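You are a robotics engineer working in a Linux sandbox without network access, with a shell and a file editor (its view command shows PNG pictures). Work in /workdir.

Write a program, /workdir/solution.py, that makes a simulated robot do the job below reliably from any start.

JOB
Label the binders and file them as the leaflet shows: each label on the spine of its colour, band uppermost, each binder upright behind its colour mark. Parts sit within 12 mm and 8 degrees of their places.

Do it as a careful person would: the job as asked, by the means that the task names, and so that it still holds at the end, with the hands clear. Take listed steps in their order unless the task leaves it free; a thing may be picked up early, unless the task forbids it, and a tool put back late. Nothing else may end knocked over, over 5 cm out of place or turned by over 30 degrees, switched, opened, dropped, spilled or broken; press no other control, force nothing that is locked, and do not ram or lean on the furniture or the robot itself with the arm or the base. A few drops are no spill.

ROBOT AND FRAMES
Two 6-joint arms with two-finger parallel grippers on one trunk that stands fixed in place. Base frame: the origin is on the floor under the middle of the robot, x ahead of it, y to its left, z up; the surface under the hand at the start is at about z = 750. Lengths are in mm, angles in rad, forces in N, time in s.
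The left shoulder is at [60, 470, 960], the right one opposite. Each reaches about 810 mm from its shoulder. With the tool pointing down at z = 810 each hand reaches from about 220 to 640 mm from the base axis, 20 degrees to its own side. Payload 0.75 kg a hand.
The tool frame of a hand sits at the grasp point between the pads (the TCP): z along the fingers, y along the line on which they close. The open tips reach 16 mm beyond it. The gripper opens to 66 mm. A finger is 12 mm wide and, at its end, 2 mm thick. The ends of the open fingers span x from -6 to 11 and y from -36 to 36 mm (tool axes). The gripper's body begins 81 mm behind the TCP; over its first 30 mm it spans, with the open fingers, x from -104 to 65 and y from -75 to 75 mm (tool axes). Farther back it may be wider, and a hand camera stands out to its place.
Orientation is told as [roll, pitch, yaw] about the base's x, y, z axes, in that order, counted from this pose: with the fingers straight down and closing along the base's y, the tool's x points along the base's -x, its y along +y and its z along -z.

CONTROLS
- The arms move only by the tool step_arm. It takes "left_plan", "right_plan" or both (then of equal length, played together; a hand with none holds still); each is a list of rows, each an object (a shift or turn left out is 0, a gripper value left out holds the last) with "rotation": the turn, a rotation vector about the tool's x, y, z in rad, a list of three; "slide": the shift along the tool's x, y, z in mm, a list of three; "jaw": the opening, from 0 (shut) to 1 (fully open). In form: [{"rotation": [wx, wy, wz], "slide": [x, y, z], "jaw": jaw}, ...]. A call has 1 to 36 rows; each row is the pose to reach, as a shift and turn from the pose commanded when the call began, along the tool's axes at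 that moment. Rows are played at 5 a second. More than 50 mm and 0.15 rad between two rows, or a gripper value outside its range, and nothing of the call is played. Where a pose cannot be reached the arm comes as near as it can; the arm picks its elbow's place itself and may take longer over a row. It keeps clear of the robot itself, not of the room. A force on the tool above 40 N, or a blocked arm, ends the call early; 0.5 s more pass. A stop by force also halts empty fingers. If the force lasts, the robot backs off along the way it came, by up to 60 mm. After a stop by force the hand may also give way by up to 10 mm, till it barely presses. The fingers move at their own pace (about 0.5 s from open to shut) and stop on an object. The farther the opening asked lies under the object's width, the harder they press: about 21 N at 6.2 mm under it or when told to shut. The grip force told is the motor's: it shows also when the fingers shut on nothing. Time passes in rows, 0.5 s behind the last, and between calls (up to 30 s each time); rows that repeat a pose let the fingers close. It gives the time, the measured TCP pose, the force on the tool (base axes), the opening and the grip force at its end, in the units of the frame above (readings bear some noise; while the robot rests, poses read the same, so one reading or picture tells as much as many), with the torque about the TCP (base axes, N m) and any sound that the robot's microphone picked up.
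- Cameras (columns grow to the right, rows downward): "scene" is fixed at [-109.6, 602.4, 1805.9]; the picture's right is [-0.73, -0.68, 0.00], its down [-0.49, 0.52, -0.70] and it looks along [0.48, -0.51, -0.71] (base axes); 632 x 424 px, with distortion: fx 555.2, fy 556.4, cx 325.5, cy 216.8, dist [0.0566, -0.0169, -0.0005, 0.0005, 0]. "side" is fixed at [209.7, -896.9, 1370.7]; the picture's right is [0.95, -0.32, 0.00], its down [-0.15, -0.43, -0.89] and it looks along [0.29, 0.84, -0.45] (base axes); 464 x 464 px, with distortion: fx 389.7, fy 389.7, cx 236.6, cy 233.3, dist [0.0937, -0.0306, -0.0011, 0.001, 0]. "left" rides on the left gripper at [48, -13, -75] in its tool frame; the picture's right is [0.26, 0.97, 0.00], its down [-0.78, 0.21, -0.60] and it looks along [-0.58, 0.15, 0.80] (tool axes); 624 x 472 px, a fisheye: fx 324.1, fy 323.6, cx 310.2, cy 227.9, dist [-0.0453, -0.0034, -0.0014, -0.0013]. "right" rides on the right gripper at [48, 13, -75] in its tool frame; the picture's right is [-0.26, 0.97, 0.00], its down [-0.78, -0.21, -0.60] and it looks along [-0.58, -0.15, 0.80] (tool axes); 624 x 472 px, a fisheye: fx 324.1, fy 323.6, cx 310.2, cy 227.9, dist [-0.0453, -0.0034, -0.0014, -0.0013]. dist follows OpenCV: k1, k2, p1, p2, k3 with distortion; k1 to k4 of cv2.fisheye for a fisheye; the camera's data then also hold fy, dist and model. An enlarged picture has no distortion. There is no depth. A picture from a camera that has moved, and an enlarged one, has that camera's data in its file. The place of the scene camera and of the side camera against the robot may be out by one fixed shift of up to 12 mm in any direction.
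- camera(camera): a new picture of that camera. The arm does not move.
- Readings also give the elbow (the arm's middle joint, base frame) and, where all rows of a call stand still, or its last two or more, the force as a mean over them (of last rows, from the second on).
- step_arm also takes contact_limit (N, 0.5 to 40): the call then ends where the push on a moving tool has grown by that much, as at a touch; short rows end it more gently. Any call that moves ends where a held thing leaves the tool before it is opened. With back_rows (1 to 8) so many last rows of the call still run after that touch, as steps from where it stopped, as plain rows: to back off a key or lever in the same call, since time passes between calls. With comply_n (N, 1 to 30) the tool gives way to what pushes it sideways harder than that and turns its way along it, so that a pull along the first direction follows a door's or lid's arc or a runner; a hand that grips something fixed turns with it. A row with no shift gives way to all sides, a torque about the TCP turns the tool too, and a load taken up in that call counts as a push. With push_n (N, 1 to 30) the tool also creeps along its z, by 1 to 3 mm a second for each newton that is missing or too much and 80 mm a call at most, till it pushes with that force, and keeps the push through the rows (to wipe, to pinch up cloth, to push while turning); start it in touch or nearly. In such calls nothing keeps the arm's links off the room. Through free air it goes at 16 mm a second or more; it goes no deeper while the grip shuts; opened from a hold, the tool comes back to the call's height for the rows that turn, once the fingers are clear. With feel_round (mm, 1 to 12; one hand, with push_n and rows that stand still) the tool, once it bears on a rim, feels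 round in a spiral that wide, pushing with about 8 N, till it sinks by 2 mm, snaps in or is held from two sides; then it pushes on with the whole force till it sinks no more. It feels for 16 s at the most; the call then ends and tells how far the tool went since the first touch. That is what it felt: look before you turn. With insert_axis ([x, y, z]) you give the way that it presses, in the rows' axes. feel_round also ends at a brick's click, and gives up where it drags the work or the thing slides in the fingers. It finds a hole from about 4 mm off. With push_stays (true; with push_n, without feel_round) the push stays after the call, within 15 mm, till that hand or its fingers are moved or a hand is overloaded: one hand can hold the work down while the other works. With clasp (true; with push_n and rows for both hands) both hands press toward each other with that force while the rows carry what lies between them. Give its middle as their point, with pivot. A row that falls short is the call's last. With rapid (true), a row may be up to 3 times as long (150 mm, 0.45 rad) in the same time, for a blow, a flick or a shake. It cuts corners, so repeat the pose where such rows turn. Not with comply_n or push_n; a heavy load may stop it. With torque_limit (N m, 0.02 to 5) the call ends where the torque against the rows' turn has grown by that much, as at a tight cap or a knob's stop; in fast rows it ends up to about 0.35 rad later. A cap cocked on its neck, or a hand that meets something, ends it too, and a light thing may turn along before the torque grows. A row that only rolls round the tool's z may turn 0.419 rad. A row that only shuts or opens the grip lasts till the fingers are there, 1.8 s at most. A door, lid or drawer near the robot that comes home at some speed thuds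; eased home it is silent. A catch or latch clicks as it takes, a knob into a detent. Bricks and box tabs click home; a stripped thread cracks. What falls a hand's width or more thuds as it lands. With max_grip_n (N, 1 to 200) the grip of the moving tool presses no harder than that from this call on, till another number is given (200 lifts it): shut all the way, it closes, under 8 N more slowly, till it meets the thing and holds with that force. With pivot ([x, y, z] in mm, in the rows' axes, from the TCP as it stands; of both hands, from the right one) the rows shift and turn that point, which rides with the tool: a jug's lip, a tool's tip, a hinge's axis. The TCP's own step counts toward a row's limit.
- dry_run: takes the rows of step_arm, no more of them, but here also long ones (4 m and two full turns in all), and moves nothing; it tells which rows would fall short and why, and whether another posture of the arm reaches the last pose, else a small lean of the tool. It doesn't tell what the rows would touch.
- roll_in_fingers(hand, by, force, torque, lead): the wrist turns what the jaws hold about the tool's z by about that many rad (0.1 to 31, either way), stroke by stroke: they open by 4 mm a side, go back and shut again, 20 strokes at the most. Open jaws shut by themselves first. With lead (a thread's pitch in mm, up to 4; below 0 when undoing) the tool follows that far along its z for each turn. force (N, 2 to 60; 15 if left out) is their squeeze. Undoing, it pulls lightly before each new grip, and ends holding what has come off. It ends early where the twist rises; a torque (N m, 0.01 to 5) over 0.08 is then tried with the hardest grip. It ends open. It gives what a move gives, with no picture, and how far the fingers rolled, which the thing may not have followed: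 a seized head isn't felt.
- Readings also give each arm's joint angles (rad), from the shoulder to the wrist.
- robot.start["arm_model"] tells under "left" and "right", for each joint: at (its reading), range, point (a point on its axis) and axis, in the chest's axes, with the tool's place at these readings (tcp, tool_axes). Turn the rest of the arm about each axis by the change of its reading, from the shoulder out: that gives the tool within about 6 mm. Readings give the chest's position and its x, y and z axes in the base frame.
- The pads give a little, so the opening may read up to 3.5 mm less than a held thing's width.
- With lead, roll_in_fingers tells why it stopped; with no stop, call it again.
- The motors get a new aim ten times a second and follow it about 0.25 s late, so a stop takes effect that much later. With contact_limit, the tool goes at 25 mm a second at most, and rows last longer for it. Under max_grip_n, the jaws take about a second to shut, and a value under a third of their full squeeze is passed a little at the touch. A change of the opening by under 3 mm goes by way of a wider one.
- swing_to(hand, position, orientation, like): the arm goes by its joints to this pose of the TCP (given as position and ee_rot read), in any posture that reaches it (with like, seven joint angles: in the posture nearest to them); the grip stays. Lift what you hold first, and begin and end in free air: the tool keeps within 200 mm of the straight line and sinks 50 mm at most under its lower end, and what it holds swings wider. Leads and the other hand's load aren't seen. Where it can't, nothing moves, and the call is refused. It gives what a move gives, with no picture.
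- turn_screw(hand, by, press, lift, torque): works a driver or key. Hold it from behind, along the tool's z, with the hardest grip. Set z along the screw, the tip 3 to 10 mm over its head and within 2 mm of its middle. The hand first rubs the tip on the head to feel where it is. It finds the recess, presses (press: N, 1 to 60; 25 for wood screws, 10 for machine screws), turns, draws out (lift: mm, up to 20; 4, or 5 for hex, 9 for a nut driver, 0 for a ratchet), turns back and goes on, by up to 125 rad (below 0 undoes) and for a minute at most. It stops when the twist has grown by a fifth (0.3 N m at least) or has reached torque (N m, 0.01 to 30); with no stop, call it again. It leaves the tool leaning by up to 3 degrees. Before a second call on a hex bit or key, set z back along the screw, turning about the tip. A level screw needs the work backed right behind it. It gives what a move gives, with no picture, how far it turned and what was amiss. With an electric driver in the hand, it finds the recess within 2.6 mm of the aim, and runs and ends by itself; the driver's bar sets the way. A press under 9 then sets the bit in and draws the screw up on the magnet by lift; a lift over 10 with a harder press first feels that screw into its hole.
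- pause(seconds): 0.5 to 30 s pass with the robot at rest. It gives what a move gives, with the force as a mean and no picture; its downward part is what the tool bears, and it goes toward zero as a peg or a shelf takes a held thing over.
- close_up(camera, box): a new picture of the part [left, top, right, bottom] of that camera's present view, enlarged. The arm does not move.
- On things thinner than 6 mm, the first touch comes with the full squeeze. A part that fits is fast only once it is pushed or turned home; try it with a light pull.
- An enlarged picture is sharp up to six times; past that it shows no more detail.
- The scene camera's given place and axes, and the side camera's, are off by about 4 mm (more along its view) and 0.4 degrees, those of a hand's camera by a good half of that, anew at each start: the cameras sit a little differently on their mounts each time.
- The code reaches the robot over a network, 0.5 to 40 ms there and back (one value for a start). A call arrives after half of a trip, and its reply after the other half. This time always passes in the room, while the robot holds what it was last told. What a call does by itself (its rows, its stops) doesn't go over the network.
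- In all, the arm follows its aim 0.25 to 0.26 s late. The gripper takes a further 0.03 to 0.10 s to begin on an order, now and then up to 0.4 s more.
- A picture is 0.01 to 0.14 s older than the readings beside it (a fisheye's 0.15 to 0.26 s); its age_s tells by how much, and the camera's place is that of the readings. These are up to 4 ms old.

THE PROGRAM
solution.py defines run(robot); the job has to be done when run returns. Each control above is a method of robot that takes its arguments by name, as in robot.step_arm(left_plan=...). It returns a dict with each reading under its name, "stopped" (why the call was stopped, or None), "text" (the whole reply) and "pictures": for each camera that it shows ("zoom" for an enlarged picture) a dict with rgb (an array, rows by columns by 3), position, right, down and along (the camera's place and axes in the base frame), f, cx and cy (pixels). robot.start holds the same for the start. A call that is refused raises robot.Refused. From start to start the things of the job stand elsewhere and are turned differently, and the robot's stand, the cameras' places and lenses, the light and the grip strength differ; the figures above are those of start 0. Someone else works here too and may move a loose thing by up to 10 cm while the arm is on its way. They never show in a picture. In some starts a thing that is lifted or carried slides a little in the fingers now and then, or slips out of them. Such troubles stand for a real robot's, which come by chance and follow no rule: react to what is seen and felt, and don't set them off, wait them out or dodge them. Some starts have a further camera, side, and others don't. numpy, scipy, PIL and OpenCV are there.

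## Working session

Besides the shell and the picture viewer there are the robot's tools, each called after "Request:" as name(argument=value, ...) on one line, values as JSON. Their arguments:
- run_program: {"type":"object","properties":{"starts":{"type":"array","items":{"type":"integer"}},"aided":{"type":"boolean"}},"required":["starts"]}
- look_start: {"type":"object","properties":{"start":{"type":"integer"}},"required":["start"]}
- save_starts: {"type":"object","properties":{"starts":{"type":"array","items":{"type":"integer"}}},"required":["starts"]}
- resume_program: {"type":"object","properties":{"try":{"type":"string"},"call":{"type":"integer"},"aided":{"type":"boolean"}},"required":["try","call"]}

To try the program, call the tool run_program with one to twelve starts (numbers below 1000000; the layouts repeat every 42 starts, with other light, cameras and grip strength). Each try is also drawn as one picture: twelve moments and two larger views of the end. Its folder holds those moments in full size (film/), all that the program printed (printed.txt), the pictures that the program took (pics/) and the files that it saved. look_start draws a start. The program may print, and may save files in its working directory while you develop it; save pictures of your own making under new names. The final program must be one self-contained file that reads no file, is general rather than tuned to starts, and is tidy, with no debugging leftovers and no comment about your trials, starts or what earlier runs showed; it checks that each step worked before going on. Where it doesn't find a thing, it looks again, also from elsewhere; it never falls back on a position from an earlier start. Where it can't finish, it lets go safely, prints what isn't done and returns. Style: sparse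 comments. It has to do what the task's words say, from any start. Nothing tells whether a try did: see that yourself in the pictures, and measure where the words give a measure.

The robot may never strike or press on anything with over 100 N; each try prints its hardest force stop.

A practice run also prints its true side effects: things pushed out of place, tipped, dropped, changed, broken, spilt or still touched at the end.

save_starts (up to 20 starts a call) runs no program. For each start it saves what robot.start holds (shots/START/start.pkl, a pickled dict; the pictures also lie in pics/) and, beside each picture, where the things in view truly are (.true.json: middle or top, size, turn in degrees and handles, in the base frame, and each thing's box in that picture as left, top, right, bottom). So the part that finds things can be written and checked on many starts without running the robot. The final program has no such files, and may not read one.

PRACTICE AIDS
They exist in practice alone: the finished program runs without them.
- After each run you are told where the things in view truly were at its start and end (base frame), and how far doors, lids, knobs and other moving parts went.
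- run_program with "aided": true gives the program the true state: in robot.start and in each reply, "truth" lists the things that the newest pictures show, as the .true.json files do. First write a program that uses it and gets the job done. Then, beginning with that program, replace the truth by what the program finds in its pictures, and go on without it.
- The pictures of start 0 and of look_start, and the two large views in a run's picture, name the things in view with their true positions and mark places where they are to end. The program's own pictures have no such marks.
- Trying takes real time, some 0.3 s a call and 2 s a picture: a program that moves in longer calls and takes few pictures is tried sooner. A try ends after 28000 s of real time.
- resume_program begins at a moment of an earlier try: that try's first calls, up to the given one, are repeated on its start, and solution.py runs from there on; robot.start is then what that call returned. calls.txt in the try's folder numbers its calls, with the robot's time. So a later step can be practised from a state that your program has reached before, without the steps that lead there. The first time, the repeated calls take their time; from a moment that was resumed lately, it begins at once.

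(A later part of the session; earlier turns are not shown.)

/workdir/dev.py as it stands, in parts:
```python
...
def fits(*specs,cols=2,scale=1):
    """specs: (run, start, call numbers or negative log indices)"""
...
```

```bash
cd /workdir; for s in 2 3 7 10 25 20; do echo "-- $s"; grep -v '^ \+File\|^    \|Traceback\|Trouble\|^$' runs/025_start$s/dbg.txt | tail -n 6 | cut -c1-130; done; grep -h 'drag\|^holder\|at wall' runs/025_start2/dbg.txt | cut -c1-130| head -16; grep -h 'in slot' runs/025_start*/dbg.txt; python3 -c "
exec(open('dev.py').read()); fits((25,2,-3),(25,3,-3),(25,7,-3),(25,10,-3),(25,25,-3),(25,20,-3),cols=3,scale=.8)"
```

```text
-- 2
at top r 197.1 [ 261.7 -215.4  957.2] e [-2.6 -0.7  1. ] 0.4 F [ 3.4  8.8 -0.5] o 39.9 0.1   
held top 67 0.87 [ 5.7  0.2 -7.6] [-0.  -0.2 -0.4] #143 
holder 4 46 0.79 3 | err [-5.9 -6.1] -1.0 #143
holder 10 46 0.79 0 | err [-5.3  0.7] -0.6 #143
holder 21 46 0.78 0 | err [-3.3  4.7] -0.1 #143
 
-- 3
at top r 176.8 [ 291.3 -210.5  952.4] e [ 1.6 -1.5 -0. ] 0.5 F [ 1.7 -1.   2.6] o 40.0 0.0   
held top 56 0.9 [ 0.1 -0.4 -7.3] [0.  1.2 0.2] #139 
holder 4 25 0.78 0 | err [1.6 2.8] 0.0 #139
holder 10 26 0.81 0 | err [1.4 3.9] 0.1 #139
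holder 21 23 0.74 0 | err [8.6 3.8] 3.3 #139
 
-- 7
at top r 664.0 [ 309.4 -155.1  964.6] e [-0.2  0.3  1.3] 0.2 F [0.8 1.9 3.5] o 39.7 0.0   
held top 69 1.0 [ 7.7 -0.  -6.7] [ 0.  -0.2  0. ] #548 
holder 4 38 0.58 1 | err [ 2.7 -0.9] 0.7 #548
holder 10 43 0.67 0 | err [ 7.4 -3.4] 0.4 #548
holder 21 43 0.61 0 | err [ 5.1 -1.1] 2.4 #548
 
-- 10
at top r 151.9 [ 263.3 -156.5  961.3] e [-0.5 -1.2 -1.8] 0.3 F [-0.6 -1.6  1. ] o 40.0 0.1   
held top 64 0.75 [-9.9 -0.3 -1.5] [-0.   0.2  0.3] #123 
holder 4 0 0.0 0 | err [-2.3 -1.5] -0.0 #123
holder 10 0 0.0 0 | err [-2.3 -1.5] -0.0 #123
holder 21 48 0.19 0 | err [110.5  85.8] -31.4 #123
 
-- 25
at top r 441.5 [ 259.9 -156.7  965.2] e [-0.9 -1.9  1.9] 0.4 F [0.7 1.1 4. ] o 40.0 0.0   
held top 64 0.98 [ 4.6 -0.  -7. ] [ 0.  -0.9  0.2] #357 
holder 4 43 0.66 0 | err [-0.3 -0.5] -0.7 #357
holder 10 43 0.64 0 | err [-0.5 -1.2] -1.3 #357
holder 21 41 0.61 0 | err [-0.7 -1.2] -1.5 #357
 
-- 20
   true ('blue spine label', [280.0, -97.0, 918.0], 174.0, 0) ('blue binder', [284.0, -57.0, 834.0], 174.0, 90) 
upright 1.0 [ 310. -152.  972.] -40.0 
binder blue 4 47 0.47 0 37 1 | err [3.5 8.9] 1.6 #217
binder blue 10 68 0.47 0 65 1 | err [-9.5 -5.8] 0.2 #217
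binder blue 21 76 0.41 10 31 0 | err [ -23.9 -120.1] 2.0 #217
 
holder 21 402 0.63 1 | err [ -2.4 -10.6] -1.2 #20
holder 4 277 0.66 7 | err [-3.5 -7.7] -0.7 #23
drag 0.9964070299067794 [ 603.5 -458.7] [ 408.5 -456.2] 0.0 
holder 4 34 0.15 2 | err [ -4.4 -10.4] -1.3 #35
holder 10 149 0.7 8 | err [ 7.2 -9. ] 0.3 #35
holder 4 169 0.72 1 | err [ 6.8 -9.4] 0.3 #38
at wall r 60.6 [ 503.5 -457.4  815.3] e [0.6 0.1 1.9] 0.2 F [ 1.5 -0.8  2.7] o 24.4 0.1   
dragged r 67.3 [ 297.5 -451.   813.5] e [-0.   0.2  0.1] 0.4 F [ 6.2 -2.1 -1.7] o 2.9 21.0   
holder 10 335 0.55 1 | err [-1.8  2. ] -1.5 #46
holder 21 338 0.54 1 | err [-3.3  2.6] -1.7 #46
holder 10 267 0.74 5 | err [ -6.2 -11.4] -1.1 #49
holder 4 46 0.79 3 | err [-5.9 -6.1] -1.0 #143
holder 10 46 0.79 0 | err [-5.3  0.7] -0.6 #143
holder 21 46 0.78 0 | err [-3.3  4.7] -0.1 #143
in slot [ 1.9  1.3 -2.7] [-0.  -1.  -0.4] 
in slot [-1.8  0.4  4.6] [ 0.1 -0.2 -0.2] 
in slot [-1.7 -0.4 -2.6] [-0.1 -0.5 -0.2] 
in slot [  0.7   0.4 -15. ] [ 0.7 -0.5  0.3] 
in slot [ 1.7  0.  -4.6] [ 0.1  0.  -0. ] 
in slot [ 1.  -0.4 -4.2] [ 0.4 -0.8 -0. ] 
in slot [ 1.3  0.6 -6.3] [ 0.1 -0.4  0.3] 
```

View /workdir/v/a.png

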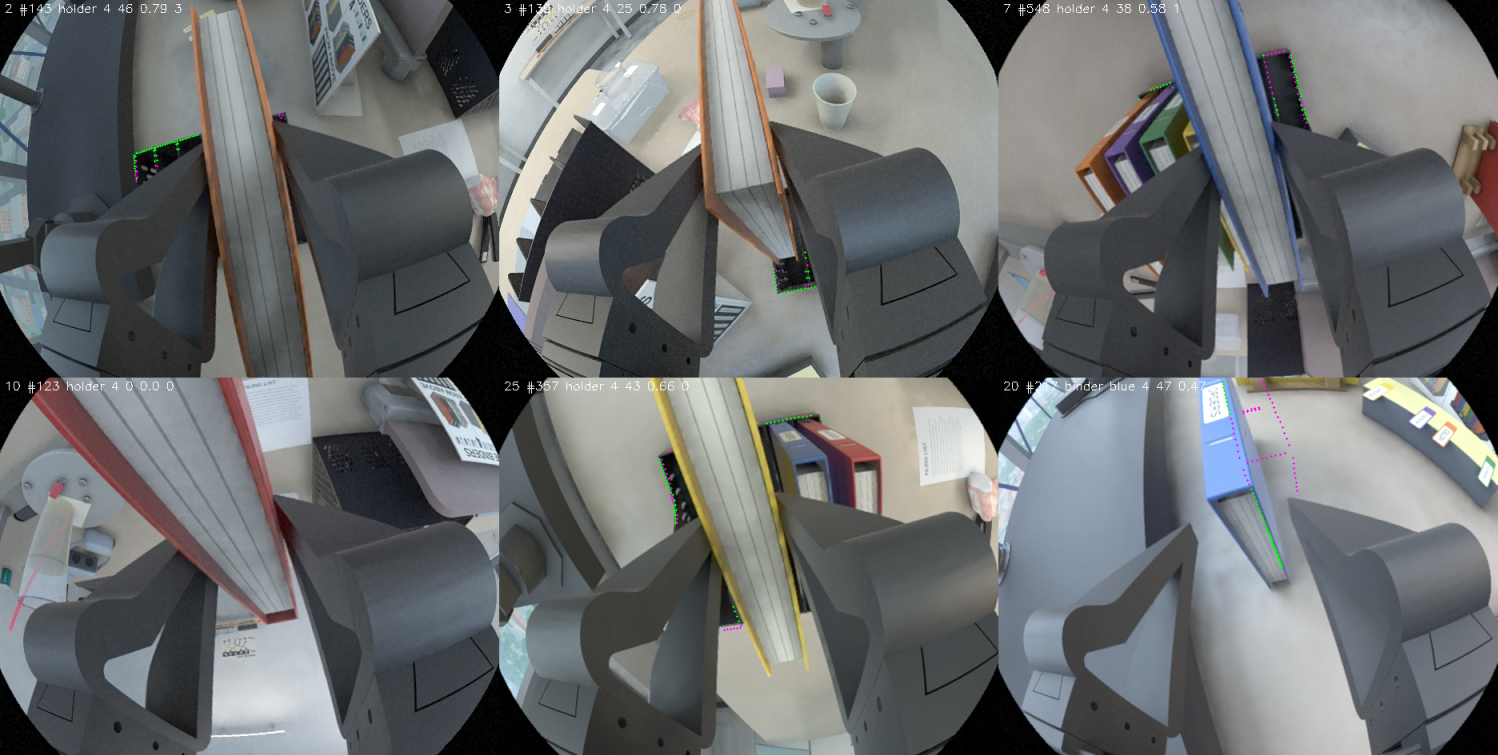

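```bash
cd /workdir; ls; wc -l src/* *.py; cat mk.sh; cat src/10_base.py src/20_arm.py
```

```text
dev.py
exp1.py
fit_err.py
fit_finger.py
fit_servo.py
last.sh
mk.sh
montage.py
pics
runs
shots
solution.py
src
start0
survey.py
t_kin.py
t_plan.py
t_vis.py
v
   139 src/10_base.py
   190 src/20_arm.py
   186 src/30_vision.py
   148 src/40_things.py
   178 src/50_plan.py
   251 src/60_scene.py
   309 src/70_job.py
    31 src/90_dbg.py
   121 src/kin0.py
    73 src/vis0.py
    74 dev.py
    18 exp1.py
    14 fit_err.py
    27 fit_finger.py
    27 fit_servo.py
    15 montage.py
  1450 solution.py
    12 survey.py
    14 t_kin.py
    21 t_plan.py
    11 t_vis.py
  3309 total
cd /workdir; cat src/[1-8]0_*.py src/90_dbg.py ${1:-exp1.py} > solution.py; python3 -c "import solution" && wc -l solution.py
"""Labels six binders and files them in the holder, behind their colour marks."""
import cv2
import numpy as np
from scipy.optimize import linear_sum_assignment
from scipy.sparse.csgraph import dijkstra
from scipy.spatial.transform import Rotation

inv, norm = np.linalg.inv, np.linalg.norm
X, Y, Z = np.eye(3)
TABLE = 750.0


class Trouble(Exception):
    """A step did not work out."""


# ---------------------------------------------------------------- geometry

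def pose(R=None, p=(0, 0, 0)):
    T = np.eye(4)
    if R is not None:
        T[:3, :3] = R
    T[:3, 3] = p
    return T


def rot(axis, angle):
    angle = np.asarray(angle, float)
    i, j = (axis + 1) % 3, (axis + 2) % 3
    R = np.zeros(angle.shape + (3, 3))
    R[..., axis, axis] = 1
    R[..., i, i] = R[..., j, j] = np.cos(angle)
    R[..., j, i] = np.sin(angle)
    R[..., i, j] = -np.sin(angle)
    return R


def rotvec(T):
    return Rotation.from_matrix(T[..., :3, :3]).as_rotvec()


def shift(x=0, y=0, z=0):
    return pose(p=(x, y, z))


def flat(x, y, z, yaw):
    return pose(rot(2, yaw), (x, y, z))


def yaw_of(T):
    return np.arctan2(T[1, 0], T[0, 0])


def wrap(angle):
    return (angle + np.pi) % (2 * np.pi) - np.pi


def apply(T, points):
    moved = np.asarray(points, float) @ np.swapaxes(T[..., :3, :3], -1, -2)
    return moved + (T[:3, 3] if T.ndim == 2 else T[..., None, :3, 3])


def apart(A, B):
    return norm(A[:3, 3] - B[:3, 3]), norm(rotvec(inv(A) @ B))


def line_of_poses(A, B, step=15, turn=0.06):
    far, angle = apart(A, B)
    n = int(max(1, np.ceil(far / step), np.ceil(angle / turn)))
    spin = rotvec(inv(A) @ B)
    return [pose(A[:3, :3] @ Rotation.from_rotvec(spin * t).as_matrix(), A[:3, 3] + t * (B[:3, 3] - A[:3, 3]))
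            for t in np.arange(1, n + 1) / n]


DOWN = np.diag([-1.0, 1.0, -1.0])


def grasp(point, lean=0.0, flip=False):
    """Tool pose pointing down at a point, closing along y, its wrist leaning toward -x."""
    return pose(rot(1, -lean) @ rot(2, np.pi * flip) @ DOWN, point)


# -------------------------------------------------------------- kinematics

SHOULDER = {'left': np.array([60.0, 470, 960]), 'right': np.array([60.0, -470, 960])}
UPPER_ARM, FOREARM, HAND = np.array([59.5, 0, 300]), 300.0, 199.7
LOWEST = np.array([-1.9, -1.815, 0.2, -3.054, 0.15, -3.054])
HIGHEST = np.array([1.9, 1.2217, 3.1067, 3.054, 2.199, 3.054])


def chain(side, q):
    q = np.asarray(q, float)
    base = rot(2, q[..., 0])
    upper = base @ rot(1, q[..., 1])
    fore = base @ rot(1, q[..., 1] + q[..., 2])
    elbow = SHOULDER[side] + upper @ UPPER_ARM
    wrist = elbow + FOREARM * fore[..., 2]
    T = np.zeros(q.shape[:-1] + (4, 4))
    T[..., :3, :3] = fore @ rot(2, q[..., 3]) @ rot(1, q[..., 4]) @ rot(2, q[..., 5])
    T[..., :3, 3] = wrist + HAND * T[..., :3, 2]
    T[..., 3, 3] = 1
    return elbow, wrist, T


def fk(side, q):
    return chain(side, q)[2]


def ik(side, T):
    """Joint angles with the wrist bent forward; out of reach, the elbow comes out below its range."""
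    T = np.asarray(T, float)
    w = T[..., :3, 3] - HAND * T[..., :3, 2] - SHOULDER[side]
    length, offset = norm(UPPER_ARM), np.arctan2(UPPER_ARM[0], UPPER_ARM[2])
    c = ((w * w).sum(-1) - length ** 2 - FOREARM ** 2) / (2 * length * FOREARM)
    bend = np.arccos(np.clip(c, -1, 1)) - np.maximum(c - 1, 0)
    pan = np.arctan2(w[..., 1], w[..., 0])
    lift = (np.arctan2(np.hypot(w[..., 0], w[..., 1]), w[..., 2]) - offset
            - np.arctan2(FOREARM * np.sin(bend), length + FOREARM * np.cos(bend)))
    M = np.swapaxes(rot(2, pan) @ rot(1, lift + bend + offset), -1, -2) @ T[..., :3, :3]
    return np.stack([pan, lift, bend + offset, np.arctan2(M[..., 1, 2], M[..., 0, 2]),
                     np.arccos(np.clip(M[..., 2, 2], -1, 1)), np.arctan2(M[..., 2, 1], -M[..., 2, 0])], -1)


def slack(q):
    """How far the joints stay from the ends of their ranges."""
    return np.minimum(q - LOWEST - [0, 0, 0.1, 0, 0, 0], HIGHEST - q).min(-1)


def sag(q):
    """How far each joint gives under the upper arm, the forearm and the hand."""
    base = rot(2, q[0])
    fore = base @ rot(1, q[1] + q[2])
    rolled = fore @ rot(2, q[3])
    tool = rolled @ rot(1, q[4]) @ rot(2, q[5])
    axes = np.array([Z, base[:, 1], base[:, 1], fore[:, 2], rolled[:, 1], tool[:, 2]])
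    links = np.array([base @ rot(1, q[1]) @ UPPER_ARM / 306, fore[:, 2], tool[:, 2], tool[:, 0]])
    return (SAG * (axes @ np.cross(links, -Z).T)).sum(1)


# --------------------------------------------------------------------- arms

SAG = np.array([[0, 0, 0, 0], [21, 9, 4, 0], [0, 10.5, 3, 0], [0, 0, 9, 0], [0, 0, 6, -1.5], [0, 0, 0, -1.5]]) / 1000
FRICTION = np.array([4.3, 9.5, 7.5, 2.8, 2.0, 4.5]) / 1000
# The hand's error against the readings: a turn about each joint's axis, and a shift of the TCP.
FIRST_DOUBT = np.array([0.012, 0.01, 0.01, 0.055, 0.02, 0.04, 2.5, 2.5, 2.5])
DRIFT = np.array([0.002, 0.003, 0.003, 0.012, 0.012, 0.005, 2.2, 2.2, 2.0])


class Arm:
    """One soft arm: q are the motors' angles, poses are the hand's true ones as far as they are known."""

    def __init__(self, robot, side):
        self.robot, self.side = robot, side
        self.error, self.doubt = np.zeros(9), np.diag(FIRST_DOUBT ** 2)
        self.bias = np.zeros(6)
        self.mount = MOUNT[side]
        self.load = self.label = self.colour = None
        self.take(robot.start)
        self.aim = fk(side, self.q - sag(self.q))

    def take(self, reply):
        name = self.side
        R = Rotation.from_euler('xyz', reply[name + '_ee_rot']).as_matrix() @ DOWN
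        self.q = ik(name, pose(R, reply[name + '_position']))
        self.opening = reply[name + '_opening']
        self.force = np.array(reply.get(name + '_mean force', reply[name + '_wrist_force']))
        self.reply = reply

    def fk(self, q, more=0):
        error = self.error + more
        T = fk(self.side, q + error[:6])
        T[..., :3, 3] = fk(self.side, q)[..., :3, 3] + error[6:]
        return T

    def ik(self, T):
        T = np.array(T, float)
        T[..., :3, 3] -= self.error[6:]
        q, want = ik(self.side, T), T.copy()
        for _ in range(2):
            read, true = fk(self.side, q)[..., :3, :3], fk(self.side, q + self.error[:6])[..., :3, :3]
            want[..., :3, :3] = read @ np.swapaxes(true, -1, -2) @ T[..., :3, :3]
            q = ik(self.side, want)
        return q

    @property
    def pose(self):
        return self.fk(self.q)

    @property
    def camera(self):
        return self.pose @ self.mount

    def anchor(self):
        """Makes the commanded pose known; for free air only."""
        angles = Rotation.from_matrix(self.aim[:3, :3] @ DOWN).as_euler('xyz')
        try:
            self.take(self.robot.swing_to(hand=self.side, position=self.aim[:3, 3].tolist(),
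                                          orientation=angles.tolist()))
            self.bias[:] = 0
        except self.robot.Refused:
            pass

    def send(self, aims, jaw=None, **options):
        """Plays commanded poses; returns whether all of them were played."""
        for first in range(0, len(aims), 36):
            rows = []
            for T in aims[first:first + 36]:
                D = inv(self.aim) @ T
                rows.append({'rotation': rotvec(D).tolist(), 'slide': D[:3, 3].tolist()})
                if jaw is not None:
                    rows[-1]['jaw'] = jaw / 66
            self.take(self.robot.step_arm(**{self.side + '_plan': rows}, **options))
            self.aim = T
            if self.reply['stopped']:
                self.aim = fk(self.side, self.q)
                return False
        return True

    def follow(self, path, step=40, turn=0.13, jaw=None, **options):
        """Goes through the given joint angles, allowing for sag and friction."""
        orders, last, pull = [ik(self.side, self.aim)], self.q, 0
        for q in path:
            pull = np.tanh((q - last) / 0.002 + pull)
            orders.append(np.clip(q - sag(q) - self.bias + FRICTION * pull, LOWEST + 0.02, HIGHEST - 0.02))
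            last = q
        change = min(1, 0.05 + np.abs(last - self.q).max())
        fade = np.r_[np.ones(6), np.full(3, 1 - 0.2 * change)]
        self.error = self.error * fade
        self.doubt = self.doubt * np.outer(fade, fade) + np.diag(DRIFT ** 2) * change
        return self.send(self.rows(np.array(orders), step, turn), jaw, **options)

    def rows(self, orders, step, turn):
        fine = np.vstack([orders[:1]] + [np.linspace(a, b, int(np.abs(b - a).max() / 0.004) + 2)[1:]
                                         for a, b in zip(orders, orders[1:])])
        T = fk(self.side, fine)
        along = np.cumsum(np.maximum.reduce([norm(np.diff(T[:, :3, 3], axis=0), axis=1) / step,
                                             norm(rotvec(inv(T[:-1]) @ T[1:]), axis=1) / turn,
                                             np.abs(np.diff(fine, axis=0)).max(1) / 0.2]))
        marks = np.linspace(0, along[-1], int(along[-1]) + 2)[1:]
        return list(T[1 + np.minimum(np.searchsorted(along, marks), len(along) - 1)])

    def slide(self, *poses, **options):
        """Moves the tool in straight lines."""
        way = [self.pose]
        for T in poses:
            way += line_of_poses(way[-1], T)
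        path = self.ik(way[1:])
        if slack(path).min() < -0.08 or np.abs(np.diff(np.vstack([self.q, path]), axis=0)).max() > 0.8:
            raise Trouble(f'the {self.side} arm does not reach there')
        return self.follow(path, **options)

    def settle(self, goal, within=1.0, tries=3, **options):
        """Moves to a pose nearby and works off what is left."""
        for _ in range(tries):
            far, angle = apart(self.pose, goal)
            if far < within and angle < within * 0.012:
                break
            if not self.slide(goal, **options):
                return False
            self.bias += 0.6 * np.clip(self.q - self.ik(goal), -0.02, 0.02)
        return True

    def jaw(self, opening, rows=1, **options):
        """Moves the fingers while the motors just hold the arm where it is."""
        self.send([fk(self.side, self.q - sag(self.q) - self.bias / 2)] * rows, opening, **options)
        return self.opening

    def view(self, fingers=False, top=False):
        self.take(self.robot.pause(seconds=0.5))
        view = View(self.robot.camera(camera=self.side)['pictures'][self.side])
        if not fingers:
            view.cover_fingers(self.mount, self.opening)
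        if self.load is not None:
            if top:
                self.see_held_top(view)
            view.cover(apply(inv(self.mount) @ self.load, BINDER_CORNERS))
        if self.label is not None:
            self.see_held_label(view)
            view.cover(apply(inv(self.mount) @ self.label, LABEL_CORNERS))
        return view

    def see_held_label(self, view):
        fit = view.fit(field_edges(self.colour, 2), lambda x: inv(self.mount) @ self.label @ nudged(x),
                       np.diag(np.square([4, 1.5, 4, 0.04, 0.15, 0.05])), (24, 12, 6, 3))
        DBG('held label', fit.count, round(fit.share, 2), fit.x[:3], np.degrees(fit.x[3:]))
        if fit.count >= 25 and fit.share > 0.6:
            self.label = self.label @ nudged(fit.x)

    def see_held_top(self, view):
        top = inv(self.mount) @ self.load @ TOP_EDGE
        edges = top_edges(self.colour, inv(top)[:3, 3])
        fits = [(view.fit(edges, lambda x: top @ guess @ nudged(x), np.diag(np.square([4, 1, 3, 0.003, 0.04, 0.006])), (12, 6, 3)), guess)
                for guess in (np.eye(4), shift(z=-8), shift(8), shift(-8), pose(rot(1, 0.1)), pose(rot(1, -0.1)))]
        fit, guess = max(fits, key=lambda pair: pair[0].count + 4 * (pair is fits[0]))
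        change = guess @ nudged(fit.x)
        DBG('held top', fit.count, round(fit.share, 2), change[:3, 3], np.degrees(rotvec(change)), f'#{view.n}')
        if fit.count >= 20 and fit.share > 0.6:
            self.load = self.load @ TOP_EDGE @ shift(change[0, 3], 0, change[2, 3]) @ pose(rot(1, rotvec(change)[1])) @ UPRIGHT

    def locate(self, view, guesses, model, freedom, earlier=None, reaches=(14, 8, 4, 3)):
        """Fits a thing's place and the arm's error to a picture; with an earlier fit, the thing has not moved since."""
        spread, best = np.zeros((15, 15)), None
        if earlier is None:
            spread[9:, 9:] = np.diag(np.square(freedom))
        else:
            spread[:] = earlier.spread
            spread[6:9, 9:] = spread[9:, 6:9] = 0
            spread[9:12, 9:12] += np.eye(3)
        spread[:9, :9] = self.doubt
        for T in guesses:
            eye = self.camera[:3, 3]
            seen, boxes = model(T, apply(inv(T), eye))
            seen = seen[~hidden(eye, apply(T, seen[:, :3]), boxes)]
            if len(seen) < 12:
                continue
            fit = view.fit(seen, lambda x: inv(self.fk(self.q, x[:9]) @ self.mount) @ T @ nudged(x[9:]), spread, reaches)
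            fit.place, fit.edges = T @ nudged(fit.x[9:]), seen
            fit.strain = fit.x[:9] @ inv(self.doubt) @ fit.x[:9]
            fit.merit = fit.count * fit.share - fit.strain / 2 - 0.4 * min(20, apart(T, guesses[0])[0])
            if best is None or fit.merit > best.merit:
                best = fit
        return best

    def believe(self, fit):
        self.error, self.doubt = self.error + fit.x[:9], fit.spread[:9, :9] + np.diag(DRIFT ** 2) * 0.02
        self.last_fit = fit
        return fit.place
```

```bash
cd /workdir; cat src/30_vision.py src/40_things.py
```

```text
# ------------------------------------------------------------------- vision

MOUNT = {'left': pose(Rotation.from_rotvec(np.radians([-31.14, -23.97, 72.44])).as_matrix(), (47.7, -12.65, -75.5)),
         'right': pose(Rotation.from_rotvec(np.radians([-25.67, -33.35, 100.81])).as_matrix(), (47.7, 12.65, -75.5))}
TINTS = {'red': (40, 40, 24), 'orange': (54, 45, 57), 'yellow': (70, 55, 98), 'green': (48, 33, 153),
         'blue': (40, 46, 285), 'purple': (37, 44, 304), 'liner': (82, 38, 106)}
LAB = {name: np.array([light, chroma * np.cos(np.radians(hue)), chroma * np.sin(np.radians(hue))])
       for name, (light, chroma, hue) in TINTS.items()}
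LAB['white'] = np.array([88.0, 0, 0])
BRIGHTER = X
FINGER = np.array([(8.2, 0, 15.3), (-0.7, 0, 15.3), (-27.4, 8.5, -45), (8.2, 5.6, 15.3), (16.6, 21.7, -25)])


def sample(image, pixels):
    shape, n = pixels.shape[:-1], pixels.size // 2
    padded = np.zeros((-(-n // 1000) * 1000, 2), 'f4')
    padded[:n] = pixels.reshape(-1, 2)
    values = cv2.remap(image, padded.reshape(-1, 1000, 2), None, cv2.INTER_LINEAR)
    return values.reshape(len(padded), -1)[:n].reshape(shape + image.shape[2:])


def edge(a, b, outward, change, step=4.0, facing=(0, 0, 0)):
    """Samples of a line: place, direction, outward side, colour change outward, side it is seen from."""
    a, b = np.array(a, float), np.array(b, float)
    n = max(1, round(norm(b - a) / step))
    places = a + (np.arange(n)[:, None] + 0.5) / n * (b - a)
    return np.c_[places, np.tile(np.r_[(b - a) / norm(b - a), outward, change / norm(change), facing], (n, 1))]


def moved(T, edges):
    out = edges.copy()
    out[:, :3] = apply(T, edges[:, :3])
    for k in (3, 6, 12):
        out[:, k:k + 3] = edges[:, k:k + 3] @ T[:3, :3].T
    return out


def patch(xs, ys, zs, kind, weight):
    """Points at which a kind of colour is expected or, with a negative weight, not expected."""
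    points = np.stack(np.meshgrid(xs, ys, zs), -1).reshape(-1, 3).astype(float)
    return points, kind, weight


def box(T, low, high):
    low, high = np.array(low, float), np.array(high, float)
    return T @ shift(*(low + high) / 2), (high - low) / 2


def hidden(eye, points, boxes):
    out = np.zeros(len(points), bool)
    for T, half in boxes:
        start = apply(inv(T), eye)
        way = apply(inv(T), points) - start + 1e-9
        a, b = (-half - start) / way, (half - start) / way
        out |= np.maximum(np.minimum(a, b).max(1), 0) < np.minimum(np.maximum(a, b).min(1), 1)
    return out


class View:
    """A picture of a hand camera; points are given in the camera's frame."""

    def __init__(self, picture):
        self.lens = picture
        self.lab = cv2.GaussianBlur(cv2.cvtColor(picture['rgb'].astype('f4') / 255, cv2.COLOR_RGB2Lab), (0, 0), 0.7)
        self.clear = np.zeros(self.lab.shape[:2], 'u1')
        cv2.circle(self.clear, (int(picture['cx']), int(picture['cy'])), 305, 1, -1)
        self.clear[:4] = self.clear[-4:] = self.clear[:, :4] = self.clear[:, -4:] = 0

    def project(self, points):
        x, y, z = np.moveaxis(points, -1, 0)
        r = np.hypot(x, y) + 1e-9
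        angle, k = np.minimum(np.arctan2(r, z), 1.4), self.lens['dist']
        a2 = angle * angle
        scale = angle * (1 + a2 * (k[0] + a2 * (k[1] + a2 * (k[2] + a2 * k[3])))) / r
        return np.stack([self.lens['f'] * x * scale + self.lens['cx'], self.lens['fy'] * y * scale + self.lens['cy']], -1)

    def cover(self, corners):
        """Leaves out what lies behind a convex body."""
        i, j = np.triu_indices(len(corners), 1)
        pixels = self.project(np.linspace(corners[i], corners[j], 9).reshape(-1, 3))
        hull = cv2.convexHull(pixels.round().astype('i4'))
        cv2.fillConvexPoly(self.clear, hull, 0)
        cv2.polylines(self.clear, [hull], True, 0, 9)

    def cover_fingers(self, mount, opening):
        for side in (1, -1):
            for part in (np.vstack([FINGER, (17, 4, -25), (-27, 27, -45)]),
                         np.array([(x, y, z) for x, z in ((17, -33), (24, -46), (28, -66), (-26, -45), (-26, -68))
                                   for y in (7, 30)], float)):
                self.cover(apply(inv(mount), (part + (0, opening / 2, 0)) * (1, side, 1)))

    def likeness(self, kind):
        light, a, b = np.moveaxis(self.lab, -1, 0)
        chroma = np.hypot(a, b)
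        if kind == 'dark':
            usual = np.percentile(light[self.clear > 0], 75)
            return np.clip((0.68 - light / usual) / 0.2, 0, 1) * np.clip((18 - chroma) / 6, 0, 1)
        off = wrap(np.arctan2(b, a) - np.radians(TINTS[kind][2]))
        width = np.radians({'blue': 13, 'purple': 13, 'green': 28}.get(kind, 20))
        return np.clip((chroma - 11) / 9, 0, 1) * np.exp(-(off / width) ** 4)

    def search(self, camera, patches, guesses, grain, keep=4):
        """The best few of many places (x, y, z, yaw) of a level thing, each refined, by its colours."""
        distance = np.median(norm(guesses[:, :3] - camera[:3, 3], axis=1))
        signs = {kind: ((2 * self.likeness(kind) - 1) * self.clear).astype('f4') for _, kind, _ in patches}
        random = np.random.default_rng(0)

        def score(places, blur):
            maps = {k: cv2.GaussianBlur(m, (0, 0), max(0.6, blur * self.lens['f'] / distance)) for k, m in signs.items()}
            T = np.tile(np.eye(4, dtype='f4'), (len(places), 1, 1))
            T[:, :3, :3], T[:, :3, 3] = rot(2, places[:, 3]), places[:, :3]
            T = inv(camera).astype('f4') @ T
            return sum(weight * sample(maps[kind], self.project(apply(T, points).astype('f4'))).mean(1)
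                       for points, kind, weight in patches)

        scores, best = np.concatenate([score(part, grain / 3) for part in np.array_split(guesses, len(guesses) // 8000 + 1)]), []
        for _ in range(keep):
            best.append(guesses[np.argmax(scores)])
            near = norm(guesses[:, :2] - best[-1][:2], axis=1) < 2.1 * grain
            scores[near & (np.abs(wrap(guesses[:, 3] - best[-1][3])) < 0.5)] = -9
        best = np.array(best)
        for spread in grain * 0.6 ** np.arange(1, 6):
            tries = best[:, None] + random.normal(size=(keep, 150, 4)) * spread * [1, 1, 0.6, 0.01]
            tries[:, 0] = best
            scores = score(tries.reshape(-1, 4), spread / 3).reshape(keep, -1)
            best = tries[np.arange(keep), scores.argmax(1)]
        return best[np.argsort(-scores.max(1))]

    def trace(self, T, edges, reach):
        """Where each edge sample shows: pixels, normals, which are in view and which were found."""
        points = apply(T, edges[:, :3])
        pixels = self.project(points)
        along, outward = (self.project(points + 0.2 * edges[:, k:k + 3] @ T[:3, :3].T) - pixels for k in (3, 6))
        normals = along[:, ::-1] * (-1, 1) / (norm(along, axis=1)[:, None] + 1e-9)
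        normals *= np.sign((normals * outward).sum(1))[:, None]
        steps = np.arange(-reach - 1.5, reach + 1.6, 0.5)
        lines = pixels[:, None] + steps[:, None] * normals[:, None]
        colours = sample(self.lab, lines)
        change = colours[:, 4:] - colours[:, :-4]
        match = (change * edges[:, None, 9:12]).sum(2)
        match *= np.clip(1.6 * match / (norm(change, axis=2) + 1e-6), 0, 1) * sample(self.clear, lines[:, 2:-2])
        steps = steps[2:-2]
        peak = np.argmax((np.sqrt(np.maximum(match, 0)) * np.exp(-0.5 * (steps / reach) ** 2))[:, 1:-1], 1) + 1
        before, top, after = (match[np.arange(len(peak)), peak + k] for k in (-1, 0, 1))
        offset = steps[peak] + 0.25 * np.clip((before - after) / np.minimum(before - 2 * top + after, -1e-6), -2, 2)
        shown = (sample(self.clear, pixels) > 0) & (((edges[:, 12:] @ T[:3, :3].T) * points).sum(1) <= 0)
        return pixels + offset[:, None] * normals, normals, shown, shown & (top > 2.5)

    def fit(self, edges, place, spread, reaches=(14, 8, 4, 3)):
        """Fits the numbers x, of covariance spread about 0, for which place(x) lays the edges on the picture."""
        x, prior = np.zeros(len(spread)), inv(spread)
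        nudges = np.diag(np.sqrt(np.diag(spread))) * 1e-3
        for reach in reaches:
            targets, normals, shown, found = self.trace(place(x), edges, reach)

            def misses(values):
                return ((targets - self.project(apply(place(values), edges[:, :3]))) * normals).sum(1)

            for width in (reach / 1.5, reach / 3, reach / 4):
                miss = misses(x)
                slope = np.stack([(miss - misses(x + n)) / n.sum() for n in nudges], 1)
                weights = found / (1 + (miss / width) ** 2) ** 2 / 6
                information = slope.T @ (slope * weights[:, None]) + prior
                x = x + np.linalg.solve(information, slope.T @ (weights * miss) - prior @ x)
        agree = found & (np.abs(misses(x)) < 1.3)
        return Fit(x, inv(information), shown, agree)


class Fit:
    def __init__(self, x, spread, shown, agree):
        self.x, self.spread, self.shown, self.agree = x, spread, shown, agree
        self.count = int(agree.sum())
        self.share = self.count / max(1, shown.sum())


def nudged(x):
    return pose(Rotation.from_rotvec(x[3:6]).as_matrix(), x[:3])


def finger_edges(opening):
    front, back, root, outer, flank = FINGER + (0, opening / 2, 0)
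    return np.vstack([edge(a * mirror, b * mirror, np.multiply(out, mirror), BRIGHTER, step)
                      for mirror in ((1, 1, 1), (1, -1, 1))
                      for a, b, out, step in ((front, back, Z, 0.7), (back, root, -X, 3), (outer, flank, X, 1.5))])


# ------------------------------------------------------------------- things
# Label: x toward its band. Block: x like the labels', origin in the middle of its top.
# Binder: x toward its top, z out of the spine, origin in the middle of the spine.
# Holder: slots side by side along x, marks toward -y, origin on the table.

LEAFLET_MARKS = ('red', 'blue', 'yellow', 'green', 'purple', 'orange')
BLOCK_TOP, SORTER_TOP, STAND_TOP, UPRIGHT_TOP = 810.3, 926.0, 918.0, 972.0
LABEL_ON_SPINE = 39.3
BINDER_CORNERS = np.array([(x, y, z) for x in (-111, 111) for y in (-12, 12) for z in (-168, 0)], float)
LABEL_CORNERS = np.array([(x, y, 0) for x in (-33, 33) for y in (-9, 9)], float)
TOP_EDGE = pose(rot(1, np.pi / 2), (111, 0, -84))
UPRIGHT = inv(TOP_EDGE)
DIVIDER = np.array([(-92, 38), (-48, 42), (-23, 50), (-6.5, 62), (4, 80), (23, 140), (31, 167), (39, 183),
                    (52, 190), (92, 190)], float)


def outline(x0, x1, y0, y1, change, sides='-x +x -y +y', step=3.0, trim=2):
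    lines = {'-x': ((x0, y0 + trim, 0), (x0, y1 - trim, 0), -X), '+x': ((x1, y0 + trim, 0), (x1, y1 - trim, 0), X),
             '-y': ((x0 + trim, y0, 0), (x1 - trim, y0, 0), -Y), '+y': ((x0 + trim, y1, 0), (x1 - trim, y1, 0), Y)}
    return np.vstack([edge(*lines[side], change, step) for side in sides.split()])


def label_place(k):
    return shift(-25.3, (k - 2.5) * 36.3)


def field_edges(colour, step=3.0):
    return outline(-31.8, 15, -7.7, 7.7, LAB[colour] - LAB['white'] - 15 * BRIGHTER, step=step, trim=1.5)


def label_edges(colour):
    return np.vstack([field_edges(colour), outline(15, 33, -9, 9, LAB['liner'] - LAB[colour], '+x -y +y')])


def block_edges(labels):
    paler = np.array([-0.5, 0.3, -1])
    parts = [outline(-32, 32, -114, 114, paler, '+x -y +y', 5)]
    parts += [edge((-32, y - 6, 0), (-32, y + 6, 0), -X, paler - BRIGHTER, 3) for y in np.arange(-3, 4) * 36.3]
    return np.vstack(parts + [moved(label_place(k), label_edges(colour)) for colour, k in labels.items()])


def block_patches(labels):
    gaps, rows = np.arange(-3, 4) * 36.3, (np.arange(6) - 2.5) * 36.3
    parts = [patch([-22, -5], gaps, 0, 'liner', 1), patch(20, np.arange(-105, 106, 30), 0, 'liner', 1),
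             patch([-42, 42], gaps, 0, 'liner', -0.7), patch([-20, 0, 20], [-124, 124], 0, 'liner', -0.4),
             patch(-32.5, gaps, -35, 'dark', 0.4)]
    taken = rows[list(labels.values())] if labels else rows
    return parts + [patch([-26, -16], taken, 0, 'liner', -0.1 * len(taken))]


def spine_marks(colour, labelled):
    parts = [outline(x - 0.6, x + 0.6, -6, 6, LAB[colour] - LAB['white'], '-x +x', 2, 1) for x in (2.3, 76.4)[:2 - 2 * labelled]]
    for angle in np.arange(16) * np.pi / 8:
        T = flat(-71, 0, 0, angle)
        parts.append(moved(T, edge((7, -1, 0), (7, 1, 0), X, LAB[colour] - LAB['white'])))
        parts.append(moved(T, edge((4.8, -1, 0), (4.8, 1, 0), X, BRIGHTER)))
    return np.vstack(parts)


def binder_edges(colour, eye, depth=168, labelled=False):
    """The outline of the coloured faces that show from the eye, down to a depth behind the spine, and the spine's marks."""
    paler = -LAB[colour] * (0, 1, 1)
    parts = []
    if eye[2] > 0:
        parts += [spine_marks(colour, labelled), outline(-111, 111, -11, 11, paler, '-x +x', 2)]
    for side in (1, -1):
        y, shows = 11 * side, eye[1] * side > 11
        if shows != (eye[2] > 0):
            parts.append(edge((-109, y, 0), (109, y, 0), side * Y + Z * shows, paler))
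        if shows and depth > 160:
            parts.append(edge((-109, y, -168), (109, y, -168), -Z, paler, 6))
        for end in (1, -1):
            if eye[0] * end > 111:
                parts.append(edge((111 * end, y, -2), (111 * end, y, 2 - depth), end * X if shows else side * Y, paler))
            elif shows:
                parts.append(edge((111 * end, y, -2), (111 * end, y, 2 - depth), end * X, paler, 6))
    return np.vstack(parts)


def top_edges(colour, eye):
    """What shows within a binder's top, from its middle: the pages between the covers, and the rim of the spine."""
    tint = LAB[colour] * (0, 1, 1)
    parts = [edge((x, -7, -3), (x, 7, -3), np.sign(x) * X, -BRIGHTER, 2) for x in (-74, 76)]
    parts += [edge((-70, y, 0), (70, y, 0), -np.sign(y) * Y, LAB['white'] - LAB[colour]) for y in (-9, 9)
              if eye[1] * np.sign(y) > -14]
    if eye[0] > -84:
        parts.append(edge((-84, -10, 0), (-84, 10, 0), -X, -tint, 2))
    return np.vstack(parts)


def upright_edges(colour, eye):
    return np.vstack([moved(UPRIGHT, binder_edges(colour, apply(TOP_EDGE, eye), labelled=True)), top_edges(colour, eye)])


def spine_patches(colour):
    return [patch([-102, -90, -55, -40, -25, -10, 90, 102], [-6, 6], 0, colour, 1), patch(-71, 0, 0, colour, -0.4),
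            patch(np.arange(-90, 91, 30), [-19, 19], 0, colour, -0.6), patch([-120, 120], [-5, 5], 0, colour, -0.4)]


def upright_patches(colour):
    along = np.arange(-70, 71, 20)
    return [patch(along, 0, [-40, -110, -180], colour, 1), patch(along, 0, [-250, 40], colour, -0.5),
            patch([-105, 105], 0, [-40, -110, -180], colour, -0.5)]


def binder_box(T, grow=0.0):
    return box(T, np.array([-111, -11, -168]) - grow, np.array([111, 11, 0]) + grow)


def slot_place(k):
    return pose(np.array([Z, -X, -Y]).T, ((k - 2.5) * 37, -84, 114))


def holder_edges():
    parts = []
    for k in range(7):
        for side in (-1, 1):
            x = (k - 3) * 37 + 1.5 * side
            outer = abs(x) > 112
            for (y0, z0), (y1, z1) in zip(DIVIDER, DIVIDER[1:]):
                parts.append(edge((x, y0, z0), (x, y1, z1), side * X, BRIGHTER * (1 if outer else -1),
                                  4 if outer else 8, -side * X * outer))
    for y, z in ((-92, 38), (92, 190)):
        out = np.sign(y) * Y
        parts.append(edge((-110, y, z), (110, y, z), out, BRIGHTER, 4, -out))
        parts.append(edge((-110, y, 0), (110, y, 0), -Z, BRIGHTER, 6, out))
    for side in (-1, 1):
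        parts.append(edge((112.5 * side, -90, 0), (112.5 * side, 90, 0), -Z, BRIGHTER, 6, side * X))
    return np.vstack(parts)


def holder_boxes(T):
    return [box(T, (-112.5, y, 0), (112.5, 92, z)) for y, z in ((-92, 48), (-23, 80), (4, 140), (23, 190))]


def holder_cores(T):
    return [box(T, (-110, 42, 2), (110, 90, 180)), box(T, (-110, 20, 2), (110, 90, 115)), box(T, (-110, -90, 2), (110, 90, 33))]


def holder_patches():
    """Its body is dark; just outside its outline, the part of each side that faces away is not."""
    rim = [(x, y, z) for x in (-105, 105) for y, z in DIVIDER[[0, 1, 3, 5, 8, 9]] * (0.92, 0.93)]
    body = rim + [(x, y, z) for x in (-100, -50, 0, 50, 100) for y, z in ((-84, 30), (84, 180), (84, 8), (0, 60))]
    beyond = [(x * 1.2, y, z) for x, y, z in rim] + [(x, y, z) for x in (-100, -50, 0, 50, 100) for y, z in ((-112, 40), (108, 195))]
    beyond += [(x, y, 0) for x in (-130, 130) for y in (-80, 0, 80)] + [(x, y, 0) for x in (-90, 0, 90) for y in (-110, 110)]
    return [(np.array(body, float), 'dark', 1), (np.array(beyond, float), 'dark', -0.75)]
```

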